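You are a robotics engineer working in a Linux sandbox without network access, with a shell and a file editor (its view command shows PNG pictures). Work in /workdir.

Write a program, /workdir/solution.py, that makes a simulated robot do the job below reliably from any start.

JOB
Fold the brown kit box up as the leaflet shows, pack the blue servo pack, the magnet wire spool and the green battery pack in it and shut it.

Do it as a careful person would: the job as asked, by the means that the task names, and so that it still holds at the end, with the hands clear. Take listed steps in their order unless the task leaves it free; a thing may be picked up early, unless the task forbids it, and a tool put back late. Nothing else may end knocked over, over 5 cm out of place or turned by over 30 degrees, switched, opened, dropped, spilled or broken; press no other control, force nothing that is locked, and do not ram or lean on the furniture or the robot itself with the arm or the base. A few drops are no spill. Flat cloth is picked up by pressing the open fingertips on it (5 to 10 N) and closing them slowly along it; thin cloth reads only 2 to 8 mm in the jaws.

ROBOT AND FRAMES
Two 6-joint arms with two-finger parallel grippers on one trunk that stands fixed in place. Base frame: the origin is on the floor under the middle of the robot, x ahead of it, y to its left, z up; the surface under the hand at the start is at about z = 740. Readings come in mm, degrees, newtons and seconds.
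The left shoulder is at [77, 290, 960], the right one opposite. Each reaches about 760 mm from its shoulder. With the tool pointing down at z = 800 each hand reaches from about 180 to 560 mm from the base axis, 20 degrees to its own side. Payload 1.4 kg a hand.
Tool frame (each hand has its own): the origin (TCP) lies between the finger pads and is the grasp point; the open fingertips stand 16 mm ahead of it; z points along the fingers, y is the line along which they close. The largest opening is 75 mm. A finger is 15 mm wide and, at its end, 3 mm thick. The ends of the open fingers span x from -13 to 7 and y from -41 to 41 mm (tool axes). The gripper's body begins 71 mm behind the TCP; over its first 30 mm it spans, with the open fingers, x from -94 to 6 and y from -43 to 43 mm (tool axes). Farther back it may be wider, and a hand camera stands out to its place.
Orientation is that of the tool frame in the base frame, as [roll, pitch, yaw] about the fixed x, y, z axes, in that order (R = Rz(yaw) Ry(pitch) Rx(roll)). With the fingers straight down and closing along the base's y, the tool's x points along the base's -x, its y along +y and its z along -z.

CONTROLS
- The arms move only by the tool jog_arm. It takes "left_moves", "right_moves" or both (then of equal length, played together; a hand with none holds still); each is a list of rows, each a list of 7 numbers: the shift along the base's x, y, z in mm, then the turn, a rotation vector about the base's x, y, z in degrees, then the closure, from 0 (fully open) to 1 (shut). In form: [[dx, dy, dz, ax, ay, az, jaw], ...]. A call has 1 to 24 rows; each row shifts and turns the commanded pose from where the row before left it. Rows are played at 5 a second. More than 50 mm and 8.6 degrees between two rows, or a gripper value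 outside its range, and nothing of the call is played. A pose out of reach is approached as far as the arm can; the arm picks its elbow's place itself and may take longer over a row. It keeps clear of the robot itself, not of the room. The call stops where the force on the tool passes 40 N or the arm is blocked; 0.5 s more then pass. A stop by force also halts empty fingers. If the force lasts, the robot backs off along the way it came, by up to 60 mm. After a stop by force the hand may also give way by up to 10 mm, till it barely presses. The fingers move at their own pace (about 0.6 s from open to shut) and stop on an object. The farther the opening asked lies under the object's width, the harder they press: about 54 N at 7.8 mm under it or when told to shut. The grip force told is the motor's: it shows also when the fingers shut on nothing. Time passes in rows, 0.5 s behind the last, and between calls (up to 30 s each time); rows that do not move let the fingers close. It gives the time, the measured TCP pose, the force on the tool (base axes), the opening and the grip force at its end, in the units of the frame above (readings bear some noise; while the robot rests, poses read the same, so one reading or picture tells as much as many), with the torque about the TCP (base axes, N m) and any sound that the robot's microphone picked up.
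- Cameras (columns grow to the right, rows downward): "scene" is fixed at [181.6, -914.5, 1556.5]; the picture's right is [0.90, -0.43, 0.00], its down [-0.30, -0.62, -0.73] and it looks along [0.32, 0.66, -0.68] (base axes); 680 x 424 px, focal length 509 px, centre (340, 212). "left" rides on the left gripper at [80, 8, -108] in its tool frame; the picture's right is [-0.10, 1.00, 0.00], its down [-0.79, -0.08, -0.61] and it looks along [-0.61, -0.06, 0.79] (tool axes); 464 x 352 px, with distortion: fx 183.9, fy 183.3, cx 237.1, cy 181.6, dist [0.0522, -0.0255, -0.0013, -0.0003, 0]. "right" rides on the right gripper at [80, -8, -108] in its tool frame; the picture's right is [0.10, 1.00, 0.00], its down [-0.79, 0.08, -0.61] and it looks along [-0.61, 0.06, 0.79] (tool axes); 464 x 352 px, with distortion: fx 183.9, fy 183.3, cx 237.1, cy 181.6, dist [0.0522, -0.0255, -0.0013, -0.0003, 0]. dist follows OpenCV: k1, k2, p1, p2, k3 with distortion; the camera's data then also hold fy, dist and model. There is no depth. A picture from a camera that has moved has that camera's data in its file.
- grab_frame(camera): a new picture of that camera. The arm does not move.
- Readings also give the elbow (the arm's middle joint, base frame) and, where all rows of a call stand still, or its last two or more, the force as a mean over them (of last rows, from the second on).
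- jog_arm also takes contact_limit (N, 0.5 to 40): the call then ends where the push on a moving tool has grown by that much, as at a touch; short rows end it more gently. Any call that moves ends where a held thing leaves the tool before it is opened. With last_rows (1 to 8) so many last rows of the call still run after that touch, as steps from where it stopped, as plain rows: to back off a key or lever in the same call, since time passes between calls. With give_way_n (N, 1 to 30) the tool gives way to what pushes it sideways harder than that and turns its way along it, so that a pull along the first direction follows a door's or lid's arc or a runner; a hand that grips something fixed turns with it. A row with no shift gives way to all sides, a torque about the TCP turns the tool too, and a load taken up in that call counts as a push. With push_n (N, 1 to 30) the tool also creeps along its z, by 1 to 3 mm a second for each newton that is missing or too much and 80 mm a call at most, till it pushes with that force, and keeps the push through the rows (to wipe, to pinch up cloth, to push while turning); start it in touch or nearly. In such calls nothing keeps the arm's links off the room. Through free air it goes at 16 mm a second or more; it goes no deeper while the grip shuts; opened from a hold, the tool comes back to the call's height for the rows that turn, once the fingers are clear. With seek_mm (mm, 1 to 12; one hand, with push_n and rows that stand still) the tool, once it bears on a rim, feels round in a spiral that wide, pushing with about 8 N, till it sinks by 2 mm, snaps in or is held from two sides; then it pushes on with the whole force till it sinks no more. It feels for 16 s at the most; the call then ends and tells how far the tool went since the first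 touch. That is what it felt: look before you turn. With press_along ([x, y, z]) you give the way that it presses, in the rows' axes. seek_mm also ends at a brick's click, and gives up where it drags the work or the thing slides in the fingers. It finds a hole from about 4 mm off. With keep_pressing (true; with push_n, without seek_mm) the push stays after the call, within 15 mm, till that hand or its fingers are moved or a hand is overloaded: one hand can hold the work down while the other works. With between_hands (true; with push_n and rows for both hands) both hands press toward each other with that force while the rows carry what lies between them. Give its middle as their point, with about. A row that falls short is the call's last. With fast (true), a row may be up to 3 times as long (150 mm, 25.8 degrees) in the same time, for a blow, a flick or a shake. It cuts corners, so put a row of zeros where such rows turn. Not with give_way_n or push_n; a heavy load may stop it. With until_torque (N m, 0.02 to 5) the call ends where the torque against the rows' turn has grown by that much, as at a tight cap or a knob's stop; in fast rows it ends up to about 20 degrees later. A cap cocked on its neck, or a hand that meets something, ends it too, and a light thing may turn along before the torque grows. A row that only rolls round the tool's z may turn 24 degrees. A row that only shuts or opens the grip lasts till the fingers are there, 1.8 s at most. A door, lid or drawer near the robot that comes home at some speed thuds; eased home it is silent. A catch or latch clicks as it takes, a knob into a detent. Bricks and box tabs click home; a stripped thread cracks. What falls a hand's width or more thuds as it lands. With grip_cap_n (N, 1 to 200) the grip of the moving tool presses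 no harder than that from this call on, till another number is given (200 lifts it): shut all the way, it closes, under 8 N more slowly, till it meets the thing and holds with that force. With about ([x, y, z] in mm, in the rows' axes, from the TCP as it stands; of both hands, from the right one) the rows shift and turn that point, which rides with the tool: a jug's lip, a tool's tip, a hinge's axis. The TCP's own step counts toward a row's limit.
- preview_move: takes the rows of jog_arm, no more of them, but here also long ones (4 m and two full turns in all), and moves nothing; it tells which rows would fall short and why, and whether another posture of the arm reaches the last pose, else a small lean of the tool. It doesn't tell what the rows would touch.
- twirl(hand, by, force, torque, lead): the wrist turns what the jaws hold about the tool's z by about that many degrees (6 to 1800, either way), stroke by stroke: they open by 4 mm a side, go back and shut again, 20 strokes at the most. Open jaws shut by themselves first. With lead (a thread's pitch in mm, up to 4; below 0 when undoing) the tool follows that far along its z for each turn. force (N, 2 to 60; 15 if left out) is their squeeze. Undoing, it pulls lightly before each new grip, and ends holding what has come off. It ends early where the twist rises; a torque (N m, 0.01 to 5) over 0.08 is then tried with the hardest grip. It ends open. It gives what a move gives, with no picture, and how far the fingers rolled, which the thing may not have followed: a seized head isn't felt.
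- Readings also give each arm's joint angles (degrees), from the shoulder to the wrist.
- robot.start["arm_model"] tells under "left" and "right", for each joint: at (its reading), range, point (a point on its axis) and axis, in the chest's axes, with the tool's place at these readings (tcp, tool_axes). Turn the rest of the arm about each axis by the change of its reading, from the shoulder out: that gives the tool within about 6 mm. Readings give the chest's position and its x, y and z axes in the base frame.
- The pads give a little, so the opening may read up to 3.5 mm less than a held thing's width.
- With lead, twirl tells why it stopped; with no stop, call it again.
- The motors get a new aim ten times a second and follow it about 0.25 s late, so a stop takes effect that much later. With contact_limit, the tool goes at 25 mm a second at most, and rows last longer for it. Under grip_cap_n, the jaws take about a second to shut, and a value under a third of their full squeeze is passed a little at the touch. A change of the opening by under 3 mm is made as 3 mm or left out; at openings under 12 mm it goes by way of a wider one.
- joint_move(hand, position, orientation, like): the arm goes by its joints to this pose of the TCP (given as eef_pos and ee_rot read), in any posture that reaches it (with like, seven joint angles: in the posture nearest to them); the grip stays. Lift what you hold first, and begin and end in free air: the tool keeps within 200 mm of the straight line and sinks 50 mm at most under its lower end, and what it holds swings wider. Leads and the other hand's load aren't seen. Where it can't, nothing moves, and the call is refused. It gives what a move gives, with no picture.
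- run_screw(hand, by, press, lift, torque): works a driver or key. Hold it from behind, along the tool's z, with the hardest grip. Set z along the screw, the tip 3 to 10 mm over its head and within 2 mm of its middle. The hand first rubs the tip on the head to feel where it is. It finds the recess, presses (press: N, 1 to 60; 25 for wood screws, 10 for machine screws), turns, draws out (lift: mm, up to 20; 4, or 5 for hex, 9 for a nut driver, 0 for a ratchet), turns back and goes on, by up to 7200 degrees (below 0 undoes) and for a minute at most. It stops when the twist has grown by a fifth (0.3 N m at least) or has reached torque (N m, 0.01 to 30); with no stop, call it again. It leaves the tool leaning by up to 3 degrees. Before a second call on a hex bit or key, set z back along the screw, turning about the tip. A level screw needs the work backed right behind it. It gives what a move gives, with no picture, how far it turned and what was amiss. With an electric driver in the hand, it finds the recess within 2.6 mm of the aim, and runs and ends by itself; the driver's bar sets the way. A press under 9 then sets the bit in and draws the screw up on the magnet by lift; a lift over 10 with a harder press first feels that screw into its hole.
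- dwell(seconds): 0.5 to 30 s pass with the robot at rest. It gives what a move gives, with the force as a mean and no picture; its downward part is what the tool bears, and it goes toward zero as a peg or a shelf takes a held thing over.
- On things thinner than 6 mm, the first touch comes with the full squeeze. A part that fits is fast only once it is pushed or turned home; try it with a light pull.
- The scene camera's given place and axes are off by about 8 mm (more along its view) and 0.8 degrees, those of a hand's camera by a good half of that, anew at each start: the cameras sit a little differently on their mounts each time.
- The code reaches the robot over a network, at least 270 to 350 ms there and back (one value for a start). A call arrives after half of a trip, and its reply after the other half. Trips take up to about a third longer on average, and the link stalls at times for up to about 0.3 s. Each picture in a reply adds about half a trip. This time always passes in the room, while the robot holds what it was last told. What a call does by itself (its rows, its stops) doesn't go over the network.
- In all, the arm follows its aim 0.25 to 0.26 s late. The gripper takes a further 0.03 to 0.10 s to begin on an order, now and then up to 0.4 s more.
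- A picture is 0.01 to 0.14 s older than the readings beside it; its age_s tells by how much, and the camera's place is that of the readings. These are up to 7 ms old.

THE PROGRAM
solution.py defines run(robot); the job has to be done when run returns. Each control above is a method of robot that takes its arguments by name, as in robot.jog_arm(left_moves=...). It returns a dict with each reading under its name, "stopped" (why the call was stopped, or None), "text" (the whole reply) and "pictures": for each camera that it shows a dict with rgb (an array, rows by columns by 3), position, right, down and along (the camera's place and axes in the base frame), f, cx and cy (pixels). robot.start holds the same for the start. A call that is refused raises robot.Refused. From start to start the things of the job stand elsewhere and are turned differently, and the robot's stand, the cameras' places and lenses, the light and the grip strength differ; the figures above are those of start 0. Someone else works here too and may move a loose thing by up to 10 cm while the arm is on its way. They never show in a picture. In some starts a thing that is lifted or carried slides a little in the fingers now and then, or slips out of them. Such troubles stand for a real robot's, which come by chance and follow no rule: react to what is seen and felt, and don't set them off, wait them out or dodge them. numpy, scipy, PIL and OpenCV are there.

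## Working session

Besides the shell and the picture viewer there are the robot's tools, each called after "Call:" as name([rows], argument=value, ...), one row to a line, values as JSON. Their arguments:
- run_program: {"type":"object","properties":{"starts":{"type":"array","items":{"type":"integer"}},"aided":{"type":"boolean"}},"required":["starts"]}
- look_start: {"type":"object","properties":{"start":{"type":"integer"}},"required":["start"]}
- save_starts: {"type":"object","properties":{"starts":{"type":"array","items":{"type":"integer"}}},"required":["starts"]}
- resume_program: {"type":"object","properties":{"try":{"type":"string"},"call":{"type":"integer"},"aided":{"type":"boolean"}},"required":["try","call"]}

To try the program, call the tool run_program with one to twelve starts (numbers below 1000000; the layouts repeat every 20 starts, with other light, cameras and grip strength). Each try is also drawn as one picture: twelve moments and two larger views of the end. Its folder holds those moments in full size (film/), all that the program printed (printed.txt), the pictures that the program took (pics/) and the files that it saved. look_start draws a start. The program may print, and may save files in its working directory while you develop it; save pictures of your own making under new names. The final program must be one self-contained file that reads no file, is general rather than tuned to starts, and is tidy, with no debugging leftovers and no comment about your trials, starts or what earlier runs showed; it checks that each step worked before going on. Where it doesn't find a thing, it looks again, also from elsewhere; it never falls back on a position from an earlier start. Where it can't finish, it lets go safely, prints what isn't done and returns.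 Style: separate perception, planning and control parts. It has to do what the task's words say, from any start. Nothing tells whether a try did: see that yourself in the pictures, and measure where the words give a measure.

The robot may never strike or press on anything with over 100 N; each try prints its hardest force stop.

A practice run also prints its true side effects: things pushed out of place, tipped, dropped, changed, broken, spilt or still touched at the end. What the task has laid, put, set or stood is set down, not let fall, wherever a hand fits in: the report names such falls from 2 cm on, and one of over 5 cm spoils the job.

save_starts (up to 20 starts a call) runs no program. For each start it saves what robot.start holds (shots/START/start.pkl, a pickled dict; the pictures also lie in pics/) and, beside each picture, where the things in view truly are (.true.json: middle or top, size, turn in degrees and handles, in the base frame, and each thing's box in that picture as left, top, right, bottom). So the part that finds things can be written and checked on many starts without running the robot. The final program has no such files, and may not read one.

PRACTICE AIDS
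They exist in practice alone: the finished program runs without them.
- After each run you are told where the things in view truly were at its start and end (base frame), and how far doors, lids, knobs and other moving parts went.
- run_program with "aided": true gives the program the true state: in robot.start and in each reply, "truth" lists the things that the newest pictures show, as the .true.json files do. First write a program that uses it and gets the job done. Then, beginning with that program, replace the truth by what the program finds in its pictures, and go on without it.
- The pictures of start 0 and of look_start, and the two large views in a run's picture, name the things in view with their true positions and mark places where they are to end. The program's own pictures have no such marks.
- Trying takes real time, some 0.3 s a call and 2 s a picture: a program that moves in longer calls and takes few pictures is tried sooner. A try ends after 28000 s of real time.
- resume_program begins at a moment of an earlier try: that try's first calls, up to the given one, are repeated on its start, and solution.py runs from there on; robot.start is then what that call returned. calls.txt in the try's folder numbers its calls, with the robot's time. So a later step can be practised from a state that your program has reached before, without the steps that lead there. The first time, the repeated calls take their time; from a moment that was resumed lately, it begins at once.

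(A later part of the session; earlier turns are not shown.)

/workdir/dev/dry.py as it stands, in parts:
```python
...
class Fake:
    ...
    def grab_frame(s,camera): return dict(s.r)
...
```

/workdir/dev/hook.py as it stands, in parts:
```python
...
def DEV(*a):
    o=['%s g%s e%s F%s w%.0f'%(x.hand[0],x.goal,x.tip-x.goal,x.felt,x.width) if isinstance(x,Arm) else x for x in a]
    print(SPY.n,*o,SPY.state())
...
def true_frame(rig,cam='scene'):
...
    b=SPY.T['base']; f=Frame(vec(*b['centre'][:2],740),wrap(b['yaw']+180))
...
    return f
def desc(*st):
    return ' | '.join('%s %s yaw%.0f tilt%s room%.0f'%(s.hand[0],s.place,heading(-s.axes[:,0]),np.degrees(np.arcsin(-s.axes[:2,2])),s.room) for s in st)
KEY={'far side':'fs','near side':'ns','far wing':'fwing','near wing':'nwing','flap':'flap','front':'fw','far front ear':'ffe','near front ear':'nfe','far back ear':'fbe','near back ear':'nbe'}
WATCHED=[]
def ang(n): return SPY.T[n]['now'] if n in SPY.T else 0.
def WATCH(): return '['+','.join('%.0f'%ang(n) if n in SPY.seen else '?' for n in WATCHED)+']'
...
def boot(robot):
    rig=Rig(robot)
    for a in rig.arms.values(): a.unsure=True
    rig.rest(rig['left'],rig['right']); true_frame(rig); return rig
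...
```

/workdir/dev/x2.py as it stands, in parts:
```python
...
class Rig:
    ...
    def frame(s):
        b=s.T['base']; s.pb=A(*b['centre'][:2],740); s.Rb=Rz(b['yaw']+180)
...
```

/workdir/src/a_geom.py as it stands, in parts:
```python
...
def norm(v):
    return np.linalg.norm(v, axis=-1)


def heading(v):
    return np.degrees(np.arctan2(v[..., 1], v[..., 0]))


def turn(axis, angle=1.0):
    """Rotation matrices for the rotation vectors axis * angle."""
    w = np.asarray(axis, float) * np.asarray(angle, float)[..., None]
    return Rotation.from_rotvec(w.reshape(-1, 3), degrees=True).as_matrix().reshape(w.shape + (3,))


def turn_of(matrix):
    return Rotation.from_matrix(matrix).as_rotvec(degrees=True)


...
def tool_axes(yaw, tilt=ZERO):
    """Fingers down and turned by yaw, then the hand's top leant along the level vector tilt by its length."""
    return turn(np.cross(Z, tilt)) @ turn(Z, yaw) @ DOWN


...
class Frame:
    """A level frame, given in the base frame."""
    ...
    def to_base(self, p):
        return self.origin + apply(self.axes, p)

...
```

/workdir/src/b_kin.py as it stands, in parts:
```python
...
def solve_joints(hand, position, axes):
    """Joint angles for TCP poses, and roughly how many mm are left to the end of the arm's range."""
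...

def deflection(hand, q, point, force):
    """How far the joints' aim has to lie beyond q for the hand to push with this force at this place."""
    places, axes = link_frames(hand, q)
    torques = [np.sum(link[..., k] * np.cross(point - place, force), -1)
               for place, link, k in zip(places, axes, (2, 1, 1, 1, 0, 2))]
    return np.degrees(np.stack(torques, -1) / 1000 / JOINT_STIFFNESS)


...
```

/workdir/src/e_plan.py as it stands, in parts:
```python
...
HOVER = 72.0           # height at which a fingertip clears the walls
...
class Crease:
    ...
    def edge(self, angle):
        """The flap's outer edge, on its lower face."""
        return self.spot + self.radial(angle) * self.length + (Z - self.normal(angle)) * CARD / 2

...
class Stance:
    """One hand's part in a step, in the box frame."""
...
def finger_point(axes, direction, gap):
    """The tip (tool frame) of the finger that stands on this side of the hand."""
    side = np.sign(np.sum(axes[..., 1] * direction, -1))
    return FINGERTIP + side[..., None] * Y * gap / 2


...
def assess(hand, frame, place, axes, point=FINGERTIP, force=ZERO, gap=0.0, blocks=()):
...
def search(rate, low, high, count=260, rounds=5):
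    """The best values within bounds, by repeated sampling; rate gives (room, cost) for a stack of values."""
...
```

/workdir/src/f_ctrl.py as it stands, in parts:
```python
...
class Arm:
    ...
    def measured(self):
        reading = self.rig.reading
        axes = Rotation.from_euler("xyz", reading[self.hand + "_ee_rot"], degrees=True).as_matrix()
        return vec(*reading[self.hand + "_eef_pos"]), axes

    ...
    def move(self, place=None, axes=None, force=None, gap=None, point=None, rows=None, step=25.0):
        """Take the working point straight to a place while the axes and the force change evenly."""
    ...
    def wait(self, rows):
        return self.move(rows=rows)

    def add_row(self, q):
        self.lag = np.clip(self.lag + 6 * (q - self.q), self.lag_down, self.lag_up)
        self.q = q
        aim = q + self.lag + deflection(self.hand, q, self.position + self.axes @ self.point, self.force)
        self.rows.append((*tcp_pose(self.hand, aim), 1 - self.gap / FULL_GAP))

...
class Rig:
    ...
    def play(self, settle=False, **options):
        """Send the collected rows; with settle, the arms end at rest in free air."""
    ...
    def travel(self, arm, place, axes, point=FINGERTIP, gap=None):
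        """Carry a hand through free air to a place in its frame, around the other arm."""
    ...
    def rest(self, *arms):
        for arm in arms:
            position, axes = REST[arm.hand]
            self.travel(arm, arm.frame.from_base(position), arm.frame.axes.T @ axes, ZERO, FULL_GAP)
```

```bash
cd /workdir; cat src/e_plan.py src/f_ctrl.py
```

```text
# =====================================================================================================
# Planning: where and how the hands stand for a step
# =====================================================================================================

FINGERTIP = vec(4, 0, 16)
POKE_GAP = 60.0        # jaw opening while one finger works a flap
POKE_FORCE = 11.5      # pressure on a flap's edge that lets the fingertip lift it by friction
HOLD_FORCE = 24.0
HOVER = 72.0           # height at which a fingertip clears the walls
EDGE_OVERLAP = 11.0    # how far the fingertip lies below a flap's edge while it folds the flap


@dataclass(frozen=True)
class Crease:
    """A crease that is folded from the flat.  spot is its middle, out points along the flap."""
    panel: str
    spot: np.ndarray
    out: np.ndarray
    length: float
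    half_span: float
    hold_range: tuple
    overfold: float

    @property
    def along(self):
        return np.cross(Z, self.out)

    def radial(self, angle):
        return self.out * cos(angle) + Z * sin(angle)

    def normal(self, angle):
        return Z * cos(angle) - self.out * sin(angle)

    def edge(self, angle):
        """The flap's outer edge, on its lower face."""
        return self.spot + self.radial(angle) * self.length + (Z - self.normal(angle)) * CARD / 2

    def pushing_place(self, angle, overlap=EDGE_OVERLAP):
        return self.edge(angle) - self.radial(max(angle, 95)) * overlap


@dataclass
class Stance:
    """One hand's part in a step, in the box frame."""
    hand: str
    place: np.ndarray
    axes: np.ndarray
    room: float = 0.0


def finger_point(axes, direction, gap):
    """The tip (tool frame) of the finger that stands on this side of the hand."""
    side = np.sign(np.sum(axes[..., 1] * direction, -1))
    return FINGERTIP + side[..., None] * Y * gap / 2


def hand_outline(gap):
    """Points on the wedge-shaped fingers and the camera, in the tool frame, leaving out the very tips."""
    points = [(7 - share * 1.15 * h, side * width * (gap / 2 + 3 + 0.36 * h), 16 - h)
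              for h in (14, 28, 48, 75) for share in (0, 0.5, 1) for side in (-1, 1) for width in (1, 0.4)]
    return vec(*points, (112, -22, -108), (112, 22, -108), (70, 0, -95))


def room_to_blocks(points, blocks):
    """Clearance of point clouds from the table and from blocks (x0, x1, y0, y1, top) that stand on it."""
    room = points[..., 2].min(-1) + 12
    for x0, x1, y0, y1, top in blocks:
        beyond = np.stack([np.maximum(x0 - points[..., 0], points[..., 0] - x1),
                           np.maximum(y0 - points[..., 1], points[..., 1] - y1), points[..., 2] - top], -1)
        gap = norm(np.maximum(beyond, 0)) + np.minimum(beyond.max(-1), 0)
        room = np.minimum(room, 2 * gap.min(-1) + 12)
    return room


def assess(hand, frame, place, axes, point=FINGERTIP, force=ZERO, gap=0.0, blocks=()):
    """The room left when a hand's point pushes at a place (box frame), and the balls that outline the
    arm as it is aimed and as it stands."""
    tcp = place - apply(axes, point)
    q, room = solve_joints(hand, frame.to_base(tcp), frame.axes @ axes)
    aim = q + deflection(hand, q, frame.to_base(place), apply(frame.axes, force))
    balls = ball_centres(hand, np.stack([aim, q]))
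    outline = tcp[..., None, :] + apply(axes[..., None, :, :], hand_outline(gap))
    rooms = [room + 10, joint_room(aim), *room_to_shelf(balls), room_to_blocks(outline, blocks)]
    return np.min(rooms, 0), balls


def search(rate, low, high, count=260, rounds=5):
    """The best values within bounds, by repeated sampling; rate gives (room, cost) for a stack of values."""
    random = np.random.default_rng(0)
    low, high = vec(*low), vec(*high)
    values = random.uniform(low, high, (2 * count, len(low)))
    for _ in range(rounds):
        room, cost = rate(*values.T)
        merit = np.minimum(room, AMPLE_ROOM) - cost
        order = np.argsort(-merit)[:count // 10]
        best = values[order]
        values = np.vstack([best, np.clip(best[random.integers(len(best) // 2, size=count)]
                                          + random.normal(size=(count, len(low))) * 0.6 * best.std(0), low, high)])
    return best[0], room[order[0]], merit[order[0]]


AMPLE_ROOM = 24.0


def other_hand(hand):
    return "left" if hand == "right" else "right"


def level(x, y):
    return np.stack([x, y, 0 * x], -1)


@dataclass
class Work:
    """What the working hand has to do: the places where it pushes, with the forces, and how it may stand."""
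    touches: list
    out: np.ndarray          # the jaws close along this line, and the hand leans toward it
    lean: tuple              # least, best and most
    gap: float = 0.0
    finger: float = 0.0      # 1: the outer finger works, -1: the inner one, 0: both
    slide: float = 0.0       # how far the whole may be shifted sideways
    twist: float = 12.0
    roll: float = 28.0
    point: np.ndarray = None
    blocks: tuple = ()

    def tool_point(self, axes):
        return finger_point(axes, self.out * self.finger, self.gap) if self.point is None else self.point


@dataclass
class Hold:
    """Where the other hand may press the card down: on a line from the best place to the last usable one."""
    best: np.ndarray
    last: np.ndarray
    half_span: float
    in_line: bool = True     # with shut jaws behind the push; else with two spread fingertips anywhere
    blocks: tuple = ()

    @property
    def gap(self):
        return 0.0 if self.in_line else 70.0


def plan_pair(frame, work, hold, hands=("left", "right")):
    """Stances for the hand that works and the hand that holds, with as much room around them as can be had."""
    along = np.cross(Z, work.out)

    def stances(facing, slide, lean, roll, twist, back, off_line, hold_yaw, hold_pitch, hold_roll):
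        shift = (slide * work.slide)[..., None] * along
        axes = tool_axes(facing + twist, lean[..., None] * work.out + roll[..., None] * along)
        place = hold.best + back[..., None] * (hold.last - hold.best) + off_line[..., None] * along + CARD * Z
        tilt = apply(turn(Z, hold_yaw), level(hold_pitch, hold_roll * hold.in_line))
        return shift, axes, place + shift * hold.in_line, tool_axes(hold_yaw, tilt)

    def rate(hand, facing, *values):
        shift, axes, place, hold_axes = stances(facing, *values)
        room, holder = assess(other_hand(hand), frame, place, hold_axes, FINGERTIP, -HOLD_FORCE * Z, hold.gap, hold.blocks)
        room = np.minimum(room, assess(other_hand(hand), frame, place + HOVER * Z, hold_axes)[0] + 6)
        room = np.minimum(room, AMPLE_ROOM + 4 * (hold.half_span - np.abs((place - hold.best) @ along)))
        for spot, force in work.touches:
            left, balls = assess(hand, frame, spot + shift, axes, work.tool_point(axes), force, work.gap, work.blocks)
            room = np.min([room, left, *room_between(balls, holder)], 0)
        slide, lean, roll, twist, back, off_line, _, hold_pitch, hold_roll = values
        cost = (slide ** 2 + ((lean - work.lean[1]) / 4) ** 2 + (roll / 13) ** 2 + (twist / work.twist) ** 2 * 3
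                + (off_line / 12) ** 2 + (hold_pitch ** 2 + hold_roll ** 2) / 20 ** 2 + 4 * back ** 2)
        return room, cost

    options = []
    for hand in hands:
        for facing in heading(along) + vec(0, 180):
            if abs(wrap(facing + frame.yaw - heading(frame.to_base(work.touches[0][0]) - SHOULDER[hand]))) > 103 + work.twist:
                continue
            low = [-1, work.lean[0], -work.roll, -work.twist, 0, -28, -170, -30, -30]
            high = [1, work.lean[2], work.roll, work.twist, 1, 28, 170, 30, 30]
            values, room, merit = search(lambda *v: rate(hand, facing, *v), low, high)
            shift, axes, place, hold_axes = stances(facing, *map(np.asarray, values))
            options.append((merit, Stance(hand, shift, axes, room), Stance(other_hand(hand), place, hold_axes, room)))
    return max(options, key=lambda option: option[0])[1:]


def plan_single(frames, touches, facing, spread, tilt=15.0, lean=ZERO, point=FINGERTIP, gap=0.0, blocks=(),
                hands=("left", "right"), turns=(0, 180)):
    """A stance for one hand that serves for all touches (place, force) in each of the frames."""
    def axes_of(yaw, x, y):
        return tool_axes(yaw, lean + level(x, y))

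    def rate(hand, middle, yaw, x, y):
        axes = axes_of(middle + yaw, x, y)
        room = np.min([assess(hand, frame, place, axes, point, force, gap, blocks)[0]
                       for frame in frames for place, force in touches], 0)
        return room, (x * x + y * y) / 10 ** 2 + 2 * (yaw / (spread + 1)) ** 2

    options = []
    for hand in hands:
        for middle in facing + vec(*turns):
            values, room, merit = search(lambda *v: rate(hand, middle, *v), [-spread, -tilt, -tilt], [spread, tilt, tilt], 80, 4)
            yaw, x, y = map(np.asarray, values)
            reach = norm(frames[0].to_base(touches[0][0]) - SHOULDER[hand])
            options.append((merit - reach / 200, Stance(hand, touches[0][0], axes_of(middle + yaw, x, y), room)))
    return max(options, key=lambda option: option[0])[1]


def fold_work(c, blocks=()):
    touches = [(c.edge(0) + 12 * c.out + HOVER * Z, ZERO), (c.edge(0) + 12 * c.out, -4 * Z),
               (c.edge(10), 6 * c.normal(10) - POKE_FORCE * c.radial(10)),
               (c.edge(38), 8 * c.normal(38) - POKE_FORCE * c.radial(38))]
    touches += [(c.pushing_place(a), 7 * c.normal(a)) for a in (110, c.overfold) if c.overfold]
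    return Work(touches, c.out, (4.5, 5, 5.5), POKE_GAP, 1, c.half_span, blocks=blocks)


def fold_hold(c, blocks=()):
    return Hold(c.spot - c.out * c.hold_range[0], c.spot - c.out * c.hold_range[1], c.half_span + 5, blocks=blocks)


@dataclass(frozen=True)
class Ear:
    """An ear of a standing side wall; side and end tell at which corner of the box."""
    panel: str
    side: int
    end: int

    def normal(self, angle):
        return -self.side * X * cos(angle) - self.end * Y * sin(angle)

    def pushing_place(self, angle):
        hinge = vec(self.side * 92, self.end * 71.2, 44)
        return hinge + 38 * self.normal(angle - 90) - 11 * self.normal(angle)


EAR_POINT = vec(-5, 0, -4)   # the middle of the shut fingers at the height of an ear's top edge
EAR_OVERFOLD = 152.0


def ear_work(ear, blocks=()):
    touches = [(ear.pushing_place(-25) + 45 * Z, ZERO), (ear.pushing_place(-25), ZERO)]
    touches += [(ear.pushing_place(a), 2.5 * ear.normal(a)) for a in (60, EAR_OVERFOLD)]
    return Work(touches, X, (-10, 0, 10), twist=50, roll=12, point=EAR_POINT, blocks=blocks)


def ear_hold(ear, blocks=()):
    return Hold(vec(0, -140, 0), vec(0, -200, 0), 25, False, blocks) if ear.end > 0 else \
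        Hold(vec(0, 125, 0), vec(0, 140, 0), 25, False, blocks)


def plan_route(hand, start, goal, other, via):
    """Joint way points from start to goal that keep clear of the other arm's balls; None if there are none."""
    floor = min(tcp_pose(hand, q)[0][2] for q in (start, goal)) - 15
    best, best_room = None, -np.inf
    for points in [[start, goal]] + [[start, q, goal] for q in via]:
        q = np.vstack([np.linspace(a, b, 12)[1:-1] for a, b in zip(points, points[1:])])
        balls = ball_centres(hand, q)
        room = min(room_between(balls, other).min(), room_to_shelf(balls).min(),
                   2 * (tcp_pose(hand, q)[0][:, 2].min() - floor) + 10)
        if room > best_room:
            best, best_room = points[1:], room
        if room > 12:
            break
    return best if best_room > -3 else None


# =====================================================================================================
# Control: soft arms that are steered by a place and a force
# =====================================================================================================

REST = {"left": (vec(290, 345, 925), tool_axes(0)), "right": (vec(290, -345, 925), tool_axes(0))}
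FULL_GAP = 75.0
SHORTFALL_LIMIT = 15.0


class Stopped(Exception):
    """The robot ended a move early or could not follow it."""


class Arm:
    """Collects the rows of one arm.  Places, axes and forces are given in self.frame, the box frame as this
    arm's own camera last saw it.  The aim is set off from the goal by what friction and the force take."""

    def __init__(self, rig, hand):
        self.rig, self.hand = rig, hand
        self.frame = BASE
        self.point = FINGERTIP
        self.gap = FULL_GAP
        self.lag_up, self.lag_down = JOINT_FRICTION.copy(), -JOINT_FRICTION
        self.take_up()

    def take_up(self, command=None):
        """Start anew from the measured pose."""
        self.position, self.axes = self.measured()
        self.command = command or (self.position, self.axes)
        self.q = solve_joints(self.hand, self.position, self.axes)[0]
        self.lag = solve_joints(self.hand, *self.command)[0] - self.q
        self.force, self.rows, self.unsure = ZERO, [], False

    def measured(self):
        reading = self.rig.reading
        axes = Rotation.from_euler("xyz", reading[self.hand + "_ee_rot"], degrees=True).as_matrix()
        return vec(*reading[self.hand + "_eef_pos"]), axes

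    @property
    def tip(self):
        position, axes = self.measured()
        return self.frame.from_base(position + axes @ self.point)

    @property
    def goal(self):
        return self.frame.from_base(self.position + self.axes @ self.point)

    @property
    def width(self):
        return self.rig.reading[self.hand + "_gripper_width"]

    @property
    def felt(self):
        return self.frame.axes.T @ vec(*self.rig.reading[self.hand + "_contact_force"])

    def move(self, place=None, axes=None, force=None, gap=None, point=None, rows=None, step=25.0):
        """Take the working point straight to a place while the axes and the force change evenly."""
        self.point = self.point if point is None else point
        self.gap = self.gap if gap is None else gap
        place0, axes0, force0 = self.position + self.axes @ self.point, self.axes, self.force
        way = ZERO if place is None else self.frame.to_base(place) - place0
        spin = ZERO if axes is None else turn_of(self.frame.axes @ axes @ axes0.T)
        more = ZERO if force is None else self.frame.axes @ force - force0
        rows = rows or int(np.ceil(max(norm(way) / step, norm(spin) / 6, norm(more) / 8, 1)))
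        for share in np.arange(1, rows + 1) / rows:
            self.axes, self.force = turn(spin, share) @ axes0, force0 + more * share
            self.position = place0 + way * share - self.axes @ self.point
            self.add_row(solve_joints(self.hand, self.position, self.axes)[0])
        return self

    def shift(self, way, **options):
        return self.move(self.goal + way, **options)

    def glide(self, q):
        """Go to a posture by the joints."""
        start = self.q
        position, axes = tcp_pose(self.hand, q)
        rows = int(np.ceil(max(norm(position - self.position) / 34, np.abs(q - start).max() / 7.5, 1)))
        for share in np.arange(1, rows + 1) / rows:
            self.add_row(start + (q - start) * share)
        self.position, self.axes = position, axes
        return self

    def wait(self, rows):
        return self.move(rows=rows)

    def add_row(self, q):
        self.lag = np.clip(self.lag + 6 * (q - self.q), self.lag_down, self.lag_up)
        self.q = q
        aim = q + self.lag + deflection(self.hand, q, self.position + self.axes @ self.point, self.force)
        self.rows.append((*tcp_pose(self.hand, aim), 1 - self.gap / FULL_GAP))

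    def learn_friction(self):
        """After a free move, fit the allowance for friction and sag to where the joints came to rest."""
        lag = self.q + self.lag - solve_joints(self.hand, *self.measured())[0]
        up, down = self.lag >= self.lag_up - 1e-6, self.lag <= self.lag_down + 1e-6
        miss = np.clip(np.where(up, lag - self.lag_up, np.where(down, lag - self.lag_down, 0)), -1, 1)
        self.lag_down = self.lag_down + np.where(down, 0.7, 0.25) * miss
        self.lag_up = np.maximum(self.lag_up + np.where(up, 0.7, 0.25) * miss, self.lag_down + 0.2)


class Rig:
    """The two arms and their link to the robot."""

    def __init__(self, robot):
        self.robot, self.reading = robot, robot.start
        self.arms = {hand: Arm(self, hand) for hand in SHOULDER}

    def __getitem__(self, hand):
        return self.arms[hand]

    def line_up(self):
        """Let the arm with fewer rows wait, so that the next rows of both begin together."""
        count = max(len(arm.rows) for arm in self.arms.values())
        for arm in self.arms.values():
            arm.rows += [arm.rows[-1] if arm.rows else (*arm.command, 1 - arm.gap / FULL_GAP)] * (count - len(arm.rows))

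    def play(self, settle=False, **options):
        """Send the collected rows; with settle, the arms end at rest in free air."""
        arms = [arm for arm in self.arms.values() if arm.rows]
        moves = {arm.hand: [] for arm in arms}
        for k in range(max(len(arm.rows) for arm in arms) + 2 * settle):
            steps = {}
            for arm in arms:
                position, axes, closure = arm.rows[min(k, len(arm.rows) - 1)]
                steps[arm.hand] = position - arm.command[0], turn_of(axes @ arm.command[1].T), closure
                arm.command = position, axes
            parts = int(np.ceil(max(1, *[max(norm(way) / 49, norm(spin) / 8.5) for way, spin, _ in steps.values()])))
            for hand, (way, spin, closure) in steps.items():
                moves[hand] += [[float(v) for v in (*way / parts, *spin / parts, closure)]] * parts
        for arm in arms:
            arm.rows = []
        for k in range(0, len(moves[arms[0].hand]), 24):
            self.reading = self.robot.jog_arm(**{hand + "_moves": rows[k:k + 24] for hand, rows in moves.items()}, **options)
            if self.reading["stopped"]:
                for arm in arms:
                    arm.take_up()
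                raise Stopped(self.reading["stopped"])
            for arm in arms:
                self.check_reach(arm)
        for arm in arms:
            if settle and not arm.force.any() and not arm.unsure:
                arm.learn_friction()

    def check_reach(self, arm):
        notes = [str(note) for key, note in self.reading.items() if key.startswith(arm.hand + " hand out of reach")]
        if notes:
            arm.unsure = True
            if max(map(float, re.findall(r"short by ([\d.]+) mm", notes[0])), default=0) > SHORTFALL_LIMIT:
                raise Stopped("the %s hand fell short: %s" % (arm.hand, notes[0]))

    def pin_command(self, arm):
        """Make the robot's commanded pose known again; the arm has to be in free air."""
        position, axes = arm.measured()
        position = position + 5 * Z
        orientation = Rotation.from_matrix(axes).as_euler("xyz", degrees=True)
        self.reading = self.robot.joint_move(hand=arm.hand, position=position.tolist(), orientation=orientation.tolist())
        arm.take_up((position, axes))

    def travel(self, arm, place, axes, point=FINGERTIP, gap=None):
        """Carry a hand through free air to a place in its frame, around the other arm."""
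        if arm.unsure:
            self.pin_command(arm)
        arm.point, arm.gap = point, arm.gap if gap is None else gap
        goal, room = solve_joints(arm.hand, arm.frame.to_base(place - axes @ point), arm.frame.axes @ axes)
        other = self[other_hand(arm.hand)]
        balls = ball_centres(other.hand, solve_joints(other.hand, *other.command)[0])
        rest = solve_joints(arm.hand, *REST[arm.hand])[0]
        middle = (arm.q + goal) / 2
        via = [middle + vec(0, -10, 0, 10, 0, 0), (middle + rest) / 2, np.r_[(goal + rest)[:3] / 2, goal[3:]], rest]
        route = plan_route(arm.hand, arm.q, goal, balls, via)
        if room < -8 or route is None:
            raise Stopped("the %s hand finds no way to its place" % arm.hand)
        for q in route:
            arm.glide(q)
        self.play(settle=True)

    def rest(self, *arms):
        for arm in arms:
            position, axes = REST[arm.hand]
            self.travel(arm, arm.frame.from_base(position), arm.frame.axes.T @ axes, ZERO, FULL_GAP)
```

```bash
cd /workdir; cat src/g_job.py dev/hook.py
```

```text
# =====================================================================================================
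# The steps of the job
# =====================================================================================================

FAR_SIDE = Crease("far side", vec(84, 0, 0), X, 49.5, 45, (75, 120), 140)
NEAR_SIDE = Crease("near side", vec(-84, 0, 0), -X, 49.5, 45, (75, 120), 140)
FAR_WING = Crease("far wing", vec(79.5, -208, 0), X, 41.5, 18, (70, 112), 172)
NEAR_WING = Crease("near wing", vec(-79.5, -208, 0), -X, 41.5, 18, (70, 112), 172)
FLAP = Crease("flap", vec(0, -262.7, 0), -Y, 40, 35, (45, 80), 172)
FRONT = Crease("front", vec(0, 74.5, 0), Y, 101.5, 10, (70, 105), 0)
EARS = [Ear("far front ear", 1, 1), Ear("near front ear", -1, 1), Ear("far back ear", 1, -1), Ear("near back ear", -1, -1)]


class Hands:
    """What the hands can do with the card."""

    def __init__(self, rig):
        self.rig = rig

    def press_down(self, stance, gap):
        arm = self.rig[stance.hand]
        self.rig.travel(arm, stance.place + HOVER * Z, stance.axes, gap=gap)
        arm.move(stance.place + 22 * Z).move(stance.place, step=10).move(force=-HOLD_FORCE * Z)
        self.rig.play()
        return arm

    def withdraw(self, *arms):
        for arm in arms:
            arm.move(force=ZERO).shift(max(HOVER - arm.goal[2], 10) * Z)
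            self.rig.play()

    def drag(self, stance, way, spin, press=9.0):
        """Slide the card under two spread fingertips by way (box frame) and turn it about them."""
        arm = self.rig[stance.hand]
        self.rig.travel(arm, stance.place + HOVER * Z, stance.axes, gap=70)
        arm.move(stance.place + 22 * Z).move(stance.place, step=10).move(force=-press * Z).wait(1)
        self.rig.play()
        goal, pull = arm.tip + way, 3.0
        arm.move(stance.place + way, turn(Z, spin) @ stance.axes, step=12, force=-press * Z + way / (norm(way) + 10) * pull)
        self.rig.play()
        for _ in range(4):
            miss = (goal - arm.tip) * vec(1, 1, 0)
            DEV('drag', miss, arm)
            if norm(miss) < 4:
                break
            arm.shift(0.8 * miss, rows=2)
            self.rig.play()
        arm.move(arm.tip, force=-press * Z, rows=2)
        self.withdraw(arm)
        return arm

    def swing(self, arm, holder, path, normal, squeeze, start, end, push, stride, gain, most=11.0):
        """Follow path(angle) stride by stride, pushing along normal(angle) as hard as it takes to keep up and
        with squeeze(angle) besides.  Returns the angle reached before the finger lost the path, if it did."""
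        angles = np.arange(start - 10, end + 25.0)
        places = np.array([path(a) for a in angles])
        angle, stalled = start, 0
        log = []
        for _ in range(22):
            goal = min(angle + stride(angle), end + 3)
            middle = 0.4 * angle + 0.6 * goal
            force = push * normal(middle) + squeeze(middle)
            arm.move(path(goal), force=force, rows=2)
            holder.move(force=-HOLD_FORCE * Z - 0.25 * force * vec(1, 1, 0), rows=2)
            self.rig.play()
            miss = norm(places - arm.tip)
            log.append('%.0f/T%.0f/o%.0f%s' % (angles[miss.argmin()], push, miss.min(), WATCH()))
            if miss.min() > 16:
                break
            stalled = stalled + 1 if angles[miss.argmin()] < angle + 1.5 and push >= most else 0
            angle = angles[miss.argmin()]
            push = np.clip(push + np.clip((goal - angle - 2) * gain, -1.5, 1.5), 1, most)
            if angle >= end - 2 or stalled == 2:
                break
        DEV('swing', *log)
        return angle

    def fold(self, arm, holder, c, shift, start, axes, end):
        """Press a finger pad against a flap's edge, take the edge up by friction and push the flap over."""
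        first = min(EDGE_OVERLAP, c.edge(start)[2])
        force = np.interp(first, (1, 8), (POKE_FORCE, 5))
        overlap = lambda a: np.interp(a, (start + 30, max(90, start + 31)), (first, EDGE_OVERLAP))
        touch = c.pushing_place(start, first) + shift
        arm.move(touch + 12 * c.out + 20 * Z, axes).move(touch + 10 * c.out, step=8)
        if first < EDGE_OVERLAP:
            arm.move(force=-4 * Z - 2 * c.out).move(touch, rows=3).move(force=-10 * Z - force / 2 * c.out, rows=2).wait(1)
            self.rig.line_up()
            arm.move(force=-3 * Z - force * c.out, rows=2)
            holder.move(force=-HOLD_FORCE * Z + 0.25 * force * c.out, rows=2)
        else:
            arm.move(touch, force=-3 * c.out, rows=3)
        self.rig.play()
        DEV('edge', arm, holder)
        found = arm.tip - touch
        path = lambda a: c.pushing_place(a, overlap(a)) + shift + found * np.interp(a, (40, 100), (1, 0.4))
        squeeze = lambda a: -force * np.interp(a, (30, 80), (1, 0)) * c.radial(a)
        stride = lambda a: np.interp(a, (15, 50), (9, 18))
        angle = self.swing(arm, holder, path, c.normal, squeeze, start, end, 5.5, stride, 0.2)
        if angle > 100:
            arm.wait(20); self.rig.play(); DEV('held')
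        for a in np.linspace(angle, min(angle, 60), 2 + int(max(angle - 60, 0) / 14))[1:]:
            arm.move(path(a), force=ZERO, rows=1)
        arm.move(c.edge(min(angle, 60) / 2) * vec(1, 1, 0) + shift + 12 * c.out + max(arm.goal[2], 12) * Z)
        holder.move(force=-HOLD_FORCE * Z, rows=3)
        self.rig.play()
        return angle

    def fold_ear(self, arm, holder, ear):
        arm.move(ear.pushing_place(-25), step=15).move(ear.pushing_place(-5), rows=2)
        self.rig.play()
        angle = self.swing(arm, holder, ear.pushing_place, ear.normal, lambda a: ZERO, -5, EAR_OVERFOLD, 3, lambda a: 20, 0.1, 7)
        arm.wait(10); self.rig.play(); DEV('ear over', arm)
        for a in np.linspace(angle, min(angle, 55), 6)[1:]:
            arm.move(ear.pushing_place(a), force=ZERO, rows=1)
"""development wrapper: builds the program from src/, logs, and offers the truth"""
import sys,glob,pickle,time
exec(''.join(open(f).read() for f in sorted(glob.glob('/workdir/src/*.py'))))
np.set_printoptions(precision=1,suppress=True,linewidth=220)
NAMES={'':'base','left side':'fs','right side':'ns','left front ear':'ffe','right front ear':'nfe','left back ear':'fbe','right back ear':'nbe','front wall':'fw','wall top':'wt','inner wall':'iw','back wall':'bw','lid':'lid','lid flap':'flap','left lid wing':'fwing','right lid wing':'nwing','inside':'inside'}
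class Spy:
    def __init__(s,robot,strict=True):
        s.robot=robot; s.start=robot.start; s.Refused=robot.Refused; s.T={}; s.log=[]; s.n=0; s.strict=strict; s.take('start',{},robot.start)
    def take(s,k,kw,r):
        s.seen={NAMES.get(t['name'].replace('brown kit box','').strip(),t['name']):t for t in r.get('truth',[])}; s.T.update(s.seen); s.log.append((k,kw,r)); s.time=r.get('time_s')
        ex=[(a,v) for a,v in r.items() if not any(a.endswith(x) for x in ['_pos','_rot','_force','_torque','_width',' angles','_elbow','position','axes',' force']) and a not in ('text','truth','pictures','time_s','arm_model','stopped') and v is not None and 'joints allow' not in a and 'so far' not in a]
        if ex and k in('jog_arm','joint_move','dwell'): print(s.n,'NOTE',str(ex)[:330])
        return r
    def __getattr__(s,k):
        def f(**kw):
            s.n+=1; return s.take(k,kw,getattr(s.robot,k)(**kw))
        return f
    def state(s):
        b=s.T.get('base'); 
        return ('B(%.0f,%.0f,%.0f)%.0f/%.0f '%(*b['centre'],wrap(b['yaw']+180),b['tilt']) if b else '')+' '.join('%s=%.0f'%(k,t['now']) for k,t in s.seen.items() if 'now' in t and abs(t['now'])>0.9)
SPY=None
def DEV(*a):
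    o=['%s g%s e%s F%s w%.0f'%(x.hand[0],x.goal,x.tip-x.goal,x.felt,x.width) if isinstance(x,Arm) else x for x in a]
    print(SPY.n,*o,SPY.state())
def wrapped(f):
    def run(robot):
        global SPY
        sys.stdout=open('out.txt','w',buffering=1); SPY=Spy(robot)
        try: f(SPY)
        except (Stopped,Failed) as e: print('ABORT',repr(e)[:300])
        finally:
            print('end',SPY.time); pickle.dump(SPY.log,open('log.pkl','wb'))
    return run
CORR={'left':vec(1,6,-1),'right':vec(1,1,-3)}
def true_frame(rig,cam='scene'):
    if cam and rig: rig.robot.grab_frame(camera=cam)
    b=SPY.T['base']; f=Frame(vec(*b['centre'][:2],740),wrap(b['yaw']+180))
    for h in CORR if rig else (): rig[h].frame=Frame(f.origin-CORR[h],f.yaw)
    return f
def desc(*st):
    return ' | '.join('%s %s yaw%.0f tilt%s room%.0f'%(s.hand[0],s.place,heading(-s.axes[:,0]),np.degrees(np.arcsin(-s.axes[:2,2])),s.room) for s in st)
KEY={'far side':'fs','near side':'ns','far wing':'fwing','near wing':'nwing','flap':'flap','front':'fw','far front ear':'ffe','near front ear':'nfe','far back ear':'fbe','near back ear':'nbe'}
WATCHED=[]
def ang(n): return SPY.T[n]['now'] if n in SPY.T else 0.
def WATCH(): return '['+','.join('%.0f'%ang(n) if n in SPY.seen else '?' for n in WATCHED)+']'
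def t_fold(rig,c,blocks=(),enough=65):
    H=Hands(rig); f=true_frame(rig,None); work=fold_work(c,blocks); hold=fold_hold(c,blocks); w,h=plan_pair(f,work,hold); print(c.panel,desc(w,h))
    holder=H.press_down(h,hold.gap); arm=rig[w.hand]; WATCHED[:]=[KEY[c.panel]]
    for more in (0,-2.5,2.5,5,0,-4):
        axes=turn(c.along,more)@w.axes
        rig.travel(arm,c.edge(0)+w.place+12*c.out+HOVER*Z,axes,work.tool_point(axes),work.gap); rig.robot.grab_frame(camera=arm.hand)
        a=max(ang(KEY[c.panel]),0); DEV('try',more)
        if a>enough: break
        arm.frame=Frame(true_frame(None).origin-CORR[arm.hand],true_frame(None).yaw)
        H.fold(arm,holder,c,w.place,a,axes,c.overfold); H.withdraw(arm)
    rig.rest(arm); H.withdraw(holder); rig.rest(holder)
def t_ear(rig,e,blocks=()):
    H=Hands(rig); f=true_frame(rig,None); work=ear_work(e); hold=ear_hold(e,blocks); w,h=plan_pair(f,work,hold); print(e.panel,desc(w,h))
    holder=H.press_down(h,hold.gap); arm=rig[w.hand]; WATCHED[:]=[KEY[e.panel],KEY[e.panel][0]+'s']
    rig.travel(arm,e.pushing_place(-25)+60*Z,w.axes,EAR_POINT,0); rig.robot.grab_frame(camera=arm.hand); true_frame(None)
    H.fold_ear(arm,holder,e); arm.shift(60*Z); rig.play(); DEV('done'); rig.rest(arm); H.withdraw(holder); rig.rest(holder)
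def boot(robot):
    rig=Rig(robot)
    for a in rig.arms.values(): a.unsure=True
    rig.rest(rig['left'],rig['right']); true_frame(rig); return rig
def t_drag(rig,x,y,yaw,spot=vec(0,-140,CARD)):
    H=Hands(rig); f=true_frame(rig,None); g=Frame(vec(x,y,740),yaw)
    st=plan_single([f,g],[(spot,-9*Z),(spot+HOVER*Z,ZERO)],0,60,1,gap=70,turns=(0,)); print('drag',desc(st))
    arm=H.drag(st,f.from_base(g.to_base(spot))-spot,yaw-f.yaw); rig.rest(arm); true_frame(rig); DEV('dragged')
```

```bash
cd /workdir; ls runs | tail -8; ls runs/031_start15 runs/031_start15/film; tail -5 runs/031_start15/calls.txt; cat o; cat dev/dry.py; cat dev/lg.py; cat dev/sheet.py
```

```text
026_start15
027_start15
028_start15
029_start15
029_start3
030_start15
031_start15
032_start15
runs/031_start15:
calls.txt
film
film.png
log.pkl
out.txt
pics
printed.txt
solution.py

runs/031_start15/film:
00_0s.png
01_14s.png
02_28s.png
03_39s.png
04_50s.png
05_61s.png
06_75s.png
07_89s.png
08_97s.png
09_106s.png
10_123s.png
11_137s.png
66 129.5 s jog_arm
67 129.9 s grab_frame
68 133.9 s jog_arm
69 135.2 s jog_arm
70 136.5 s jog_arm
#!/bin/bash
cat $(ls -d /workdir/runs/*|tail -${1:-1}|head -1)/out.txt
"""dry run of solution.py on an ideal fake robot: catches exceptions and unreachable poses"""
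import sys,pickle,runpy,os,numpy as np
sys.path.insert(0,'/workdir/dev')
from x1 import *
class Fake:
    class Refused(Exception): pass
    def __init__(s,i):
        s.start=pickle.load(open(f'/workdir/shots/{i}/start.pkl','rb')); s.r={k:v for k,v in s.start.items()}
        from lay import layout
        s.r['truth']=s.start['truth']=list(layout(i).values()); s.r['stopped']=None
        s.r={k:v for k,v in s.r.items() if k!='arm_model'}
    def jog_arm(s,left_moves=None,right_moves=None,**kw):
        for h,m in (('left',left_moves),('right',right_moves)):
            for row in m or []:
                s.r[h+'_eef_pos']=list(np.add(s.r[h+'_eef_pos'],row[:3])); s.r[h+'_ee_rot']=list(Ro.from_matrix(vr(row[3:6])@eul(s.r[h+'_ee_rot'])).as_euler('xyz',degrees=True)); s.r[h+'_gripper_width']=75*(1-row[6])
        return dict(s.r)
    def joint_move(s,hand,position,orientation): s.r[hand+'_eef_pos']=position; s.r[hand+'_ee_rot']=orientation; return dict(s.r)
    def grab_frame(s,camera): return dict(s.r)
    def dwell(s,seconds): return dict(s.r)
os.makedirs('/tmp/dry',exist_ok=True); os.chdir('/tmp/dry'); so=sys.stdout
runpy.run_path('/workdir/solution.py')['run'](Fake(15)); sys.stdout=so
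L=open('out.txt').read().splitlines(); print(len(L),'lines'); print('\n'.join([l for l in L if 'UNREACH' in l][:8]))
import sys,glob,pickle
exec(''.join(open(f).read() for f in sorted(glob.glob('/workdir/src/*.py'))))
np.set_printoptions(precision=1,suppress=True,linewidth=220)
d=sorted(glob.glob('/workdir/runs/*'))[-1] if sys.argv[1]=='0' else glob.glob('/workdir/runs/'+sys.argv[1].zfill(3)+'*')[0]
L=pickle.load(open(d+'/log.pkl','rb'))
for i in range(int(sys.argv[2]),int(sys.argv[3])+1):
    k,kw,r=L[i]
    if 'left_eef_pos' not in r: print(i,k); continue
    print(i,k,{a:len(v) for a,v in kw.items() if a.endswith('moves')})
    B={}
    for h in ('left','right'):
        p=vec(*r[h+'_eef_pos']); R=Rotation.from_euler('xyz',r[h+'_ee_rot'],degrees=True).as_matrix(); q=solve_joints(h,p,R)[0]; B[h]=ball_centres(h,q)
        print('  ',h,p,'q',vec(*r[h+'_joint angles']),'mine',q)
    print('   room',room_between(B['left'],B['right']).round(0))
    if len(sys.argv)>4:
        a,b=B['left'],B['right']; G=norm(a[:,None]-b[None])-BALLS[:,4:]-BALLS[:,4]
        for k in np.argsort(G.ravel())[:5]:
            i1,i2=divmod(k,len(BALLS)); print('     ',G[i1,i2].round(0),BALLS[i1],a[i1],BALLS[i2],b[i2])
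import cv2, numpy as np, glob, sys, os
def last(): return sorted(glob.glob('/workdir/runs/*'))[-1]
def sheet(run,cams='left,right,scene',i0=0,i1=999,cols=4,out='/workdir/view/a.png',crop=(90,60,400,320),w=464):
    ims=[]
    for p in sorted(glob.glob(run+'/pics/*.png')):
        n,c=os.path.basename(p)[:-4].split('_')
        if c not in cams or int(n)==0: continue
        im=cv2.imread(p)
        im=im[crop[1]:crop[3],crop[0]:crop[2]] if c=='scene' else im[::-1,::-1]
        im=cv2.resize(im,(w,w*352//464),interpolation=cv2.INTER_CUBIC)
        cv2.putText(im,n+c[0],(5,20),0,.6,(0,255,255),2); ims.append(im)
    ims=ims[i0:i1]
    while len(ims)%cols: ims.append(np.zeros_like(ims[0]))
    cv2.imwrite(out,np.vstack([np.hstack(ims[i:i+cols]) for i in range(0,len(ims),cols)]))
if __name__=='__main__':
    kw=eval('dict('+(sys.argv[1] if len(sys.argv)>1 else '')+')')
    run=kw.pop('run',None); run=last() if run is None else glob.glob('/workdir/runs/%03d_*'%run if isinstance(run,int) else '/workdir/runs/'+run)[0]
    sheet(run,**kw)
```

View /workdir/start0/pics/000_scene.png

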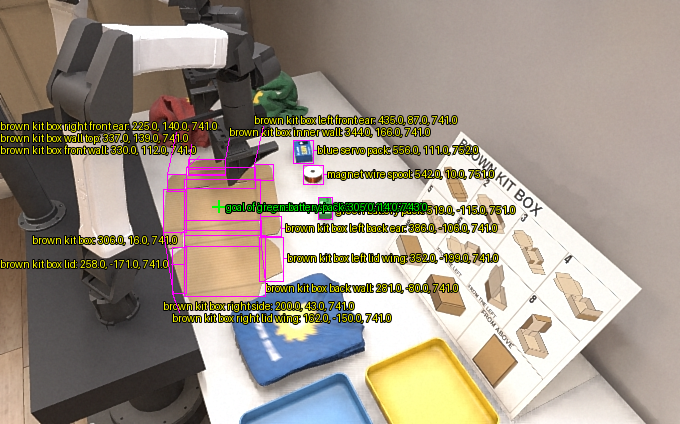

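```bash
cd /workdir; python - <<'E'
import re
s=open('src/f_ctrl.py').read()
old=s[s.index("    def move(self, place=None"):s.index("    def shift(self")]
new='''    def move(self, place=None, axes=None, force=None, gap=None, point=None, torque=None, rows=None, step=25.0):
        """Take the working point straight to a place while the axes, the force and the torque (N mm) change evenly."""
        place0 = self.position + self.axes @ self.point
        self.point = self.point if point is None else point
        self.gap = self.gap if gap is None else gap
        axes0, force0, torque0 = self.axes, self.force, self.torque
        way = ZERO if place is None else self.frame.to_base(place) - place0
        spin = ZERO if axes is None else turn_of(self.frame.axes @ axes @ axes0.T)
        more = ZERO if force is None else self.frame.axes @ force - force0
        twist = ZERO if torque is None else self.frame.axes @ torque - torque0
        rows = rows or int(np.ceil(max(norm(way) / step, norm(spin) / 6, norm(more) / 8, 1)))
        for share in np.arange(1, rows + 1) / rows:
            self.axes, self.force, self.torque = turn(spin, share) @ axes0, force0 + more * share, torque0 + twist * share
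            self.position = place0 + way * share - self.axes @ self.point
            self.add_row(solve_joints(self.hand, self.position, self.axes)[0])
        return self

'''
s=s.replace(old,new)
s=s.replace("self.force, self.rows, self.unsure = ZERO, [], False","self.force, self.torque, self.rows, self.unsure = ZERO, ZERO, [], False")
s=s.replace("self.position + self.axes @ self.point, self.force)","self.position + self.axes @ self.point, self.force, self.torque)")
s=s.replace('''    @property
    def goal(self):''','''    @property
    def attitude(self):
        return self.frame.axes.T @ self.measured()[1]

    @property
    def goal(self):''')
open('src/f_ctrl.py','w').write(s)
s=open('src/b_kin.py').read()
s=s.replace("def deflection(hand, q, point, force):","def deflection(hand, q, point, force, torque=ZERO):")
s=s.replace("np.cross(point - place, force), -1)","(np.cross(point - place, force) + torque), -1)")
open('src/b_kin.py','w').write(s)
s=open('src/e_plan.py').read()
s=s.replace("def fold_work(c, blocks=()):",'''def leant(c, axes, angle):
    """The axes turned about a crease, the way that its flap folds."""
    return turn(-c.along, angle) @ axes


def plan_pinch(frame, c, poses, blocks=(), hands=("left", "right")):
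    """A stance whose jaws close across a crease and that serves for all poses (place of the inner fingertip,
    lean, gap, force)."""
    def axes_of(facing, roll):
        return turn(c.out, roll) @ tool_axes(facing)

    def rate(hand, facing, slide, roll):
        axes, shift = axes_of(facing, roll), (slide * c.half_span)[..., None] * c.along
        room = np.min([assess(hand, frame, place + shift, leant(c, axes, lean), finger_point(axes, -c.out, gap), force, gap, blocks)[0]
                       for place, lean, gap, force in poses], 0)
        return room, slide ** 2 + (roll / 10) ** 2

    options = []
    for hand in hands:
        for facing in heading(c.along) + vec(0, 180):
            (slide, roll), room, merit = search(lambda *v: rate(hand, facing, *v), [-1, -28], [1, 28], 60, 3)
            options.append((merit, Stance(hand, slide * c.half_span * c.along, axes_of(facing, roll), room)))
    return max(options, key=lambda option: option[0])[1]


def fold_work(c, blocks=()):''')
open('src/e_plan.py','w').write(s)
E
cat > t.py <<'E'
exec(open('/workdir/dev/hook.py').read())
for x,y,yaw in [(380,59,1),(330,59,1),(430,59,1),(380,0,0),(380,0,20),(380,0,-20),(380,120,0)]:
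    f=Frame(vec(x,y,740),yaw)
    for c in (FAR_SIDE,NEAR_SIDE,FAR_WING,NEAR_WING,FLAP):
        p=c.spot-c.out*(66.5-c.length)+CARD*Z
        poses=[(p+HOVER*Z,0,75,ZERO),(p,0,75,-26*Z),(p,45,60,-26*Z-6*c.out)]
        o=[]
        for h in ('left','right'):
            o.append(desc(plan_pinch(f,c,poses,hands=(h,))))
        print(x,y,yaw,c.panel,*o)
E
python t.py
```

```text
380 59 1 far side l [0.  6.6 0. ] yaw-90 tilt[-0.   0.6] room19 r [ -0. -45.  -0.] yaw90 tilt[ -0.  -16.2] room18
380 59 1 near side l [-0. 45. -0.] yaw-90 tilt[-0.   3.9] room17 r [  0.  -22.5   0. ] yaw90 tilt[ -0. -18.] room12
380 59 1 far wing l [ 0.  16.1  0. ] yaw-90 tilt[-0. 28.] room-7 r [0.  1.3 0. ] yaw90 tilt[-0.  0.] room19
380 59 1 near wing l [-0.  16.5 -0. ] yaw-90 tilt[-0. 28.] room-5 r [ 0.  -2.6  0. ] yaw90 tilt[-0.  -8.6] room18
380 59 1 flap l [-8.7 -0.  -0. ] yaw180 tilt[-27.5  -0. ] room4 r [2.5 0.  0. ] yaw-0 tilt[ 0. -0.] room19
330 59 1 far side l [0.  6.6 0. ] yaw-90 tilt[-0.   0.6] room19 r [ -0.  -36.2  -0. ] yaw90 tilt[-0.  -4.4] room19
330 59 1 near side l [  0.  -16.5   0. ] yaw-90 tilt[-0.  -9.6] room1 r [  0.  -22.1   0. ] yaw90 tilt[-0. -4.] room-1
330 59 1 far wing l [ 0.  16.8  0. ] yaw-90 tilt[-0.  24.4] room17 r [0.  1.3 0. ] yaw90 tilt[-0.  0.] room19
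330 59 1 near wing l [-0. 10. -0.] yaw-90 tilt[-0.  24.4] room16 r [  0.  -11.1   0. ] yaw90 tilt[-0. 24.] room13
330 59 1 flap l [35.  0.  0.] yaw180 tilt[-25.3  -0. ] room3 r [2.5 0.  0. ] yaw-0 tilt[ 0. -0.] room19
430 59 1 far side l [ 0.  39.3  0. ] yaw90 tilt[-0.   0.6] room19 r [ -0. -45.  -0.] yaw-90 tilt[ -0.  -17.2] room7
430 59 1 near side l [-0.  14.8 -0. ] yaw-90 tilt[-0.  23.8] room17 r [  0. -45.   0.] yaw90 tilt[ -0. -28.] room11
430 59 1 far wing l [ 0. 18.  0.] yaw90 tilt[-0.  18.7] room-19 r [0.  1.3 0. ] yaw90 tilt[-0.  0.] room19
430 59 1 near wing l [-0. 18. -0.] yaw90 tilt[-0.   7.2] room-52 r [-0.   1.4 -0. ] yaw-90 tilt[ -0.  -17.5] room16
430 59 1 flap l [-31.2  -0.   -0. ] yaw180 tilt[-28.  -0.] room-4 r [-0. -0. -0.] yaw-0 tilt[-0.8 -0. ] room19
380 0 0 far side l [ 0.  37.7  0. ] yaw-90 tilt[-0.   4.3] room19 r [ -0.  -36.7  -0. ] yaw90 tilt[-0.  -4.6] room19
380 0 0 near side l [-0.  44.6 -0. ] yaw-90 tilt[-0.   9.4] room14 r [  0.  -30.6   0. ] yaw90 tilt[ -0.  -10.7] room13
380 0 0 far wing l [ 0. 16.  0.] yaw90 tilt[-0. 12.] room-35 r [0.  1.3 0. ] yaw90 tilt[-0.  0.] room19
380 0 0 near wing l [-0.  16.2 -0. ] yaw-90 tilt[-0. 28.] room-43 r [ 0.  -2.6  0. ] yaw90 tilt[-0.  -0.6] room19
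380 0 0 flap l [-31.2  -0.   -0. ] yaw180 tilt[-28.  -0.] room-43 r [2.5 0.  0. ] yaw-0 tilt[ 0. -0.] room19
380 0 20 far side l [ 0.  16.4  0. ] yaw-90 tilt[-0.   1.5] room19 r [ -0.  -31.3  -0. ] yaw-90 tilt[-0.  -1.1] room19
380 0 20 near side l [-0.  15.8 -0. ] yaw-90 tilt[-0.   1.6] room19 r [-0.  15.6 -0. ] yaw-90 tilt[ -0.  -21.8] room15
380 0 20 far wing l [ 0.  16.1  0. ] yaw-90 tilt[-0. 28.] room-45 r [0.  1.3 0. ] yaw90 tilt[-0.  0.] room19
380 0 20 near wing l [-0. 18. -0.] yaw-90 tilt[-0.  27.8] room-31 r [  0. -18.   0.] yaw90 tilt[-0.  22.8] room-3
380 0 20 flap l [-23.5  -0.   -0. ] yaw180 tilt[-23.6  -0. ] room-123 r [2.5 0.  0. ] yaw-0 tilt[ 0. -0.] room19
380 0 -20 far side l [ 0.  31.4  0. ] yaw90 tilt[-0.   1.1] room19 r [ -0.  -19.4  -0. ] yaw90 tilt[-0.  -0.8] room19
380 0 -20 near side l [  0.  -20.8   0. ] yaw90 tilt[-0.  21.8] room15 r [  0.  -14.1   0. ] yaw90 tilt[-0.  -1.9] room19
380 0 -20 far wing l [ 0.  15.8  0. ] yaw90 tilt[-0.  22.4] room-1 r [0.  1.3 0. ] yaw90 tilt[-0.  0.] room19
380 0 -20 near wing l [-0. 18. -0.] yaw90 tilt[-0.  13.6] room-31 r [-0.  16.8 -0. ] yaw90 tilt[-0. 17.] room16
380 0 -20 flap l [-17.5  -0.   -0. ] yaw180 tilt[-9.5 -0. ] room-14 r [15.5  0.   0. ] yaw-0 tilt[-0. -0.] room19
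380 120 0 far side l [0.  3.7 0. ] yaw90 tilt[-0.  -0.2] room19 r [ -0. -45.  -0.] yaw90 tilt[ -0.  -27.5] room17
380 120 0 near side l [-0.  26.8 -0. ] yaw-90 tilt[-0.   0.8] room19 r [  0.  -17.5   0. ] yaw90 tilt[ -0.  -26.3] room17
380 120 0 far wing l [ 0.  16.2  0. ] yaw-90 tilt[-0.  23.5] room17 r [0.  1.3 0. ] yaw90 tilt[-0.  0.] room19
380 120 0 near wing l [-0.   8.2 -0. ] yaw-90 tilt[-0.  25.6] room17 r [ 0. -5.  0.] yaw90 tilt[ -0.  -11.4] room18
380 120 0 flap l [-35.  -0.  -0.] yaw-0 tilt[-19.5  -0. ] room18 r [-9.7 -0.  -0. ] yaw-0 tilt[-2.1 -0. ] room19
```

```bash
cd /workdir; cat >> dev/hook.py <<'E'
def slope(arm,c):
    y=arm.attitude[:,1]; y=y*np.sign(y@c.out); return np.degrees(np.arcsin(y[2]))
def t_pinch(rig,c,st,start=0,P=26,top=45,side=6,inner=None,first=14,steps=((10,3),(22,3),(34,3),(45,3))):
    arm=rig[st.hand]; k=KEY[c.panel]; WATCHED[:]=[k]
    reach=c.edge(start)@c.out-c.spot@c.out
    d=75-reach-8 if inner is None else inner
    p=c.spot-c.out*d+CARD*Z+st.place; pt=lambda g: finger_point(st.axes,-c.out,g)
    ax=leant(c,st.axes,-2.1)
    D=lambda *a: DEV(*a,arm,'sl%.1f'%slope(arm,c),WATCH())
    if arm.goal[2]>60 or norm((arm.goal-p)[:2])>50:
        rig.travel(arm,p+HOVER*Z,ax,pt(75),75); rig.robot.grab_frame(camera=arm.hand)
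    arm.move(p+15*Z,ax,gap=75,point=pt(75)).move(p,step=8).wait(1); rig.play(); D('touch')
    arm.move(force=-P*Z,torque=9*75*c.along).wait(1); rig.play(); D('press')
    ax=leant(c,st.axes,slope(arm,c)); p=arm.tip*vec(1,1,0)+CARD*Z
    gap=d+reach+8-first
    arm.move(p,ax,force=-P*Z-side*c.out,rows=2).move(gap=gap,point=pt(gap),rows=1).wait(1); rig.play(); D('closed')
    arm.move(force=-(P-5)*Z-side*c.out,torque=-330*c.along,rows=2); rig.play(); D('torque')
    for lean,less in steps:
        arm.move(p,leant(c,ax,lean),rows=3); rig.play(); D('lean',lean)
        if less:
            gap-=less; arm.move(gap=gap,point=pt(gap),rows=1); rig.play(); D('gap',gap)
    rig.robot.grab_frame(camera=arm.hand)
    return arm,p,ax,pt
def t_release(rig,c,arm,p,ax,pt):
    D=lambda *a: DEV(*a,arm,'sl%.1f'%slope(arm,c),WATCH())
    arm.move(gap=75,point=pt(75),torque=ZERO,force=-12*Z,rows=2); rig.play(); D('open')
    arm.move(p+5*Z,force=ZERO,rows=2).move(p+20*Z,ax); rig.play(); D('released')
E
cat > solution.py <<'E'
exec(open('/workdir/dev/hook.py').read())
@wrapped
def run(robot):
    rig=boot(robot); c=NEAR_SIDE; blocks=[(88,130,-130,130,48)]
    f=true_frame(rig,None); p=c.spot-c.out*(66.5-c.length)+CARD*Z
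    st=plan_pinch(f,c,[(p+HOVER*Z,0,75,ZERO),(p,0,75,-26*Z),(p,45,60,-26*Z-6*c.out)],blocks); print(desc(st))
    for k in range(3):
        t_release(rig,c,*t_pinch(rig,c,st,max(ang('ns'),0)))
    rig[st.hand].shift(70*Z); rig.play(); rig.rest(rig[st.hand])
E
python dev/dry.py; tail -3 /tmp/dry/out.txt
```

```text
44 lines

51 open l g[-101.    49.9    2.7] e[ 20.3 -14.9 -35.4] F[0.6 0.2 0.3] w75 sl44.2 [-0] B(370,62,741)1/0 
52 released l g[-101.    49.9   22.7] e[-0.1 -0.7  2.8] F[0.6 0.2 0.3] w75 sl4.9 [-0] B(370,62,741)1/0 
end 0.0
```

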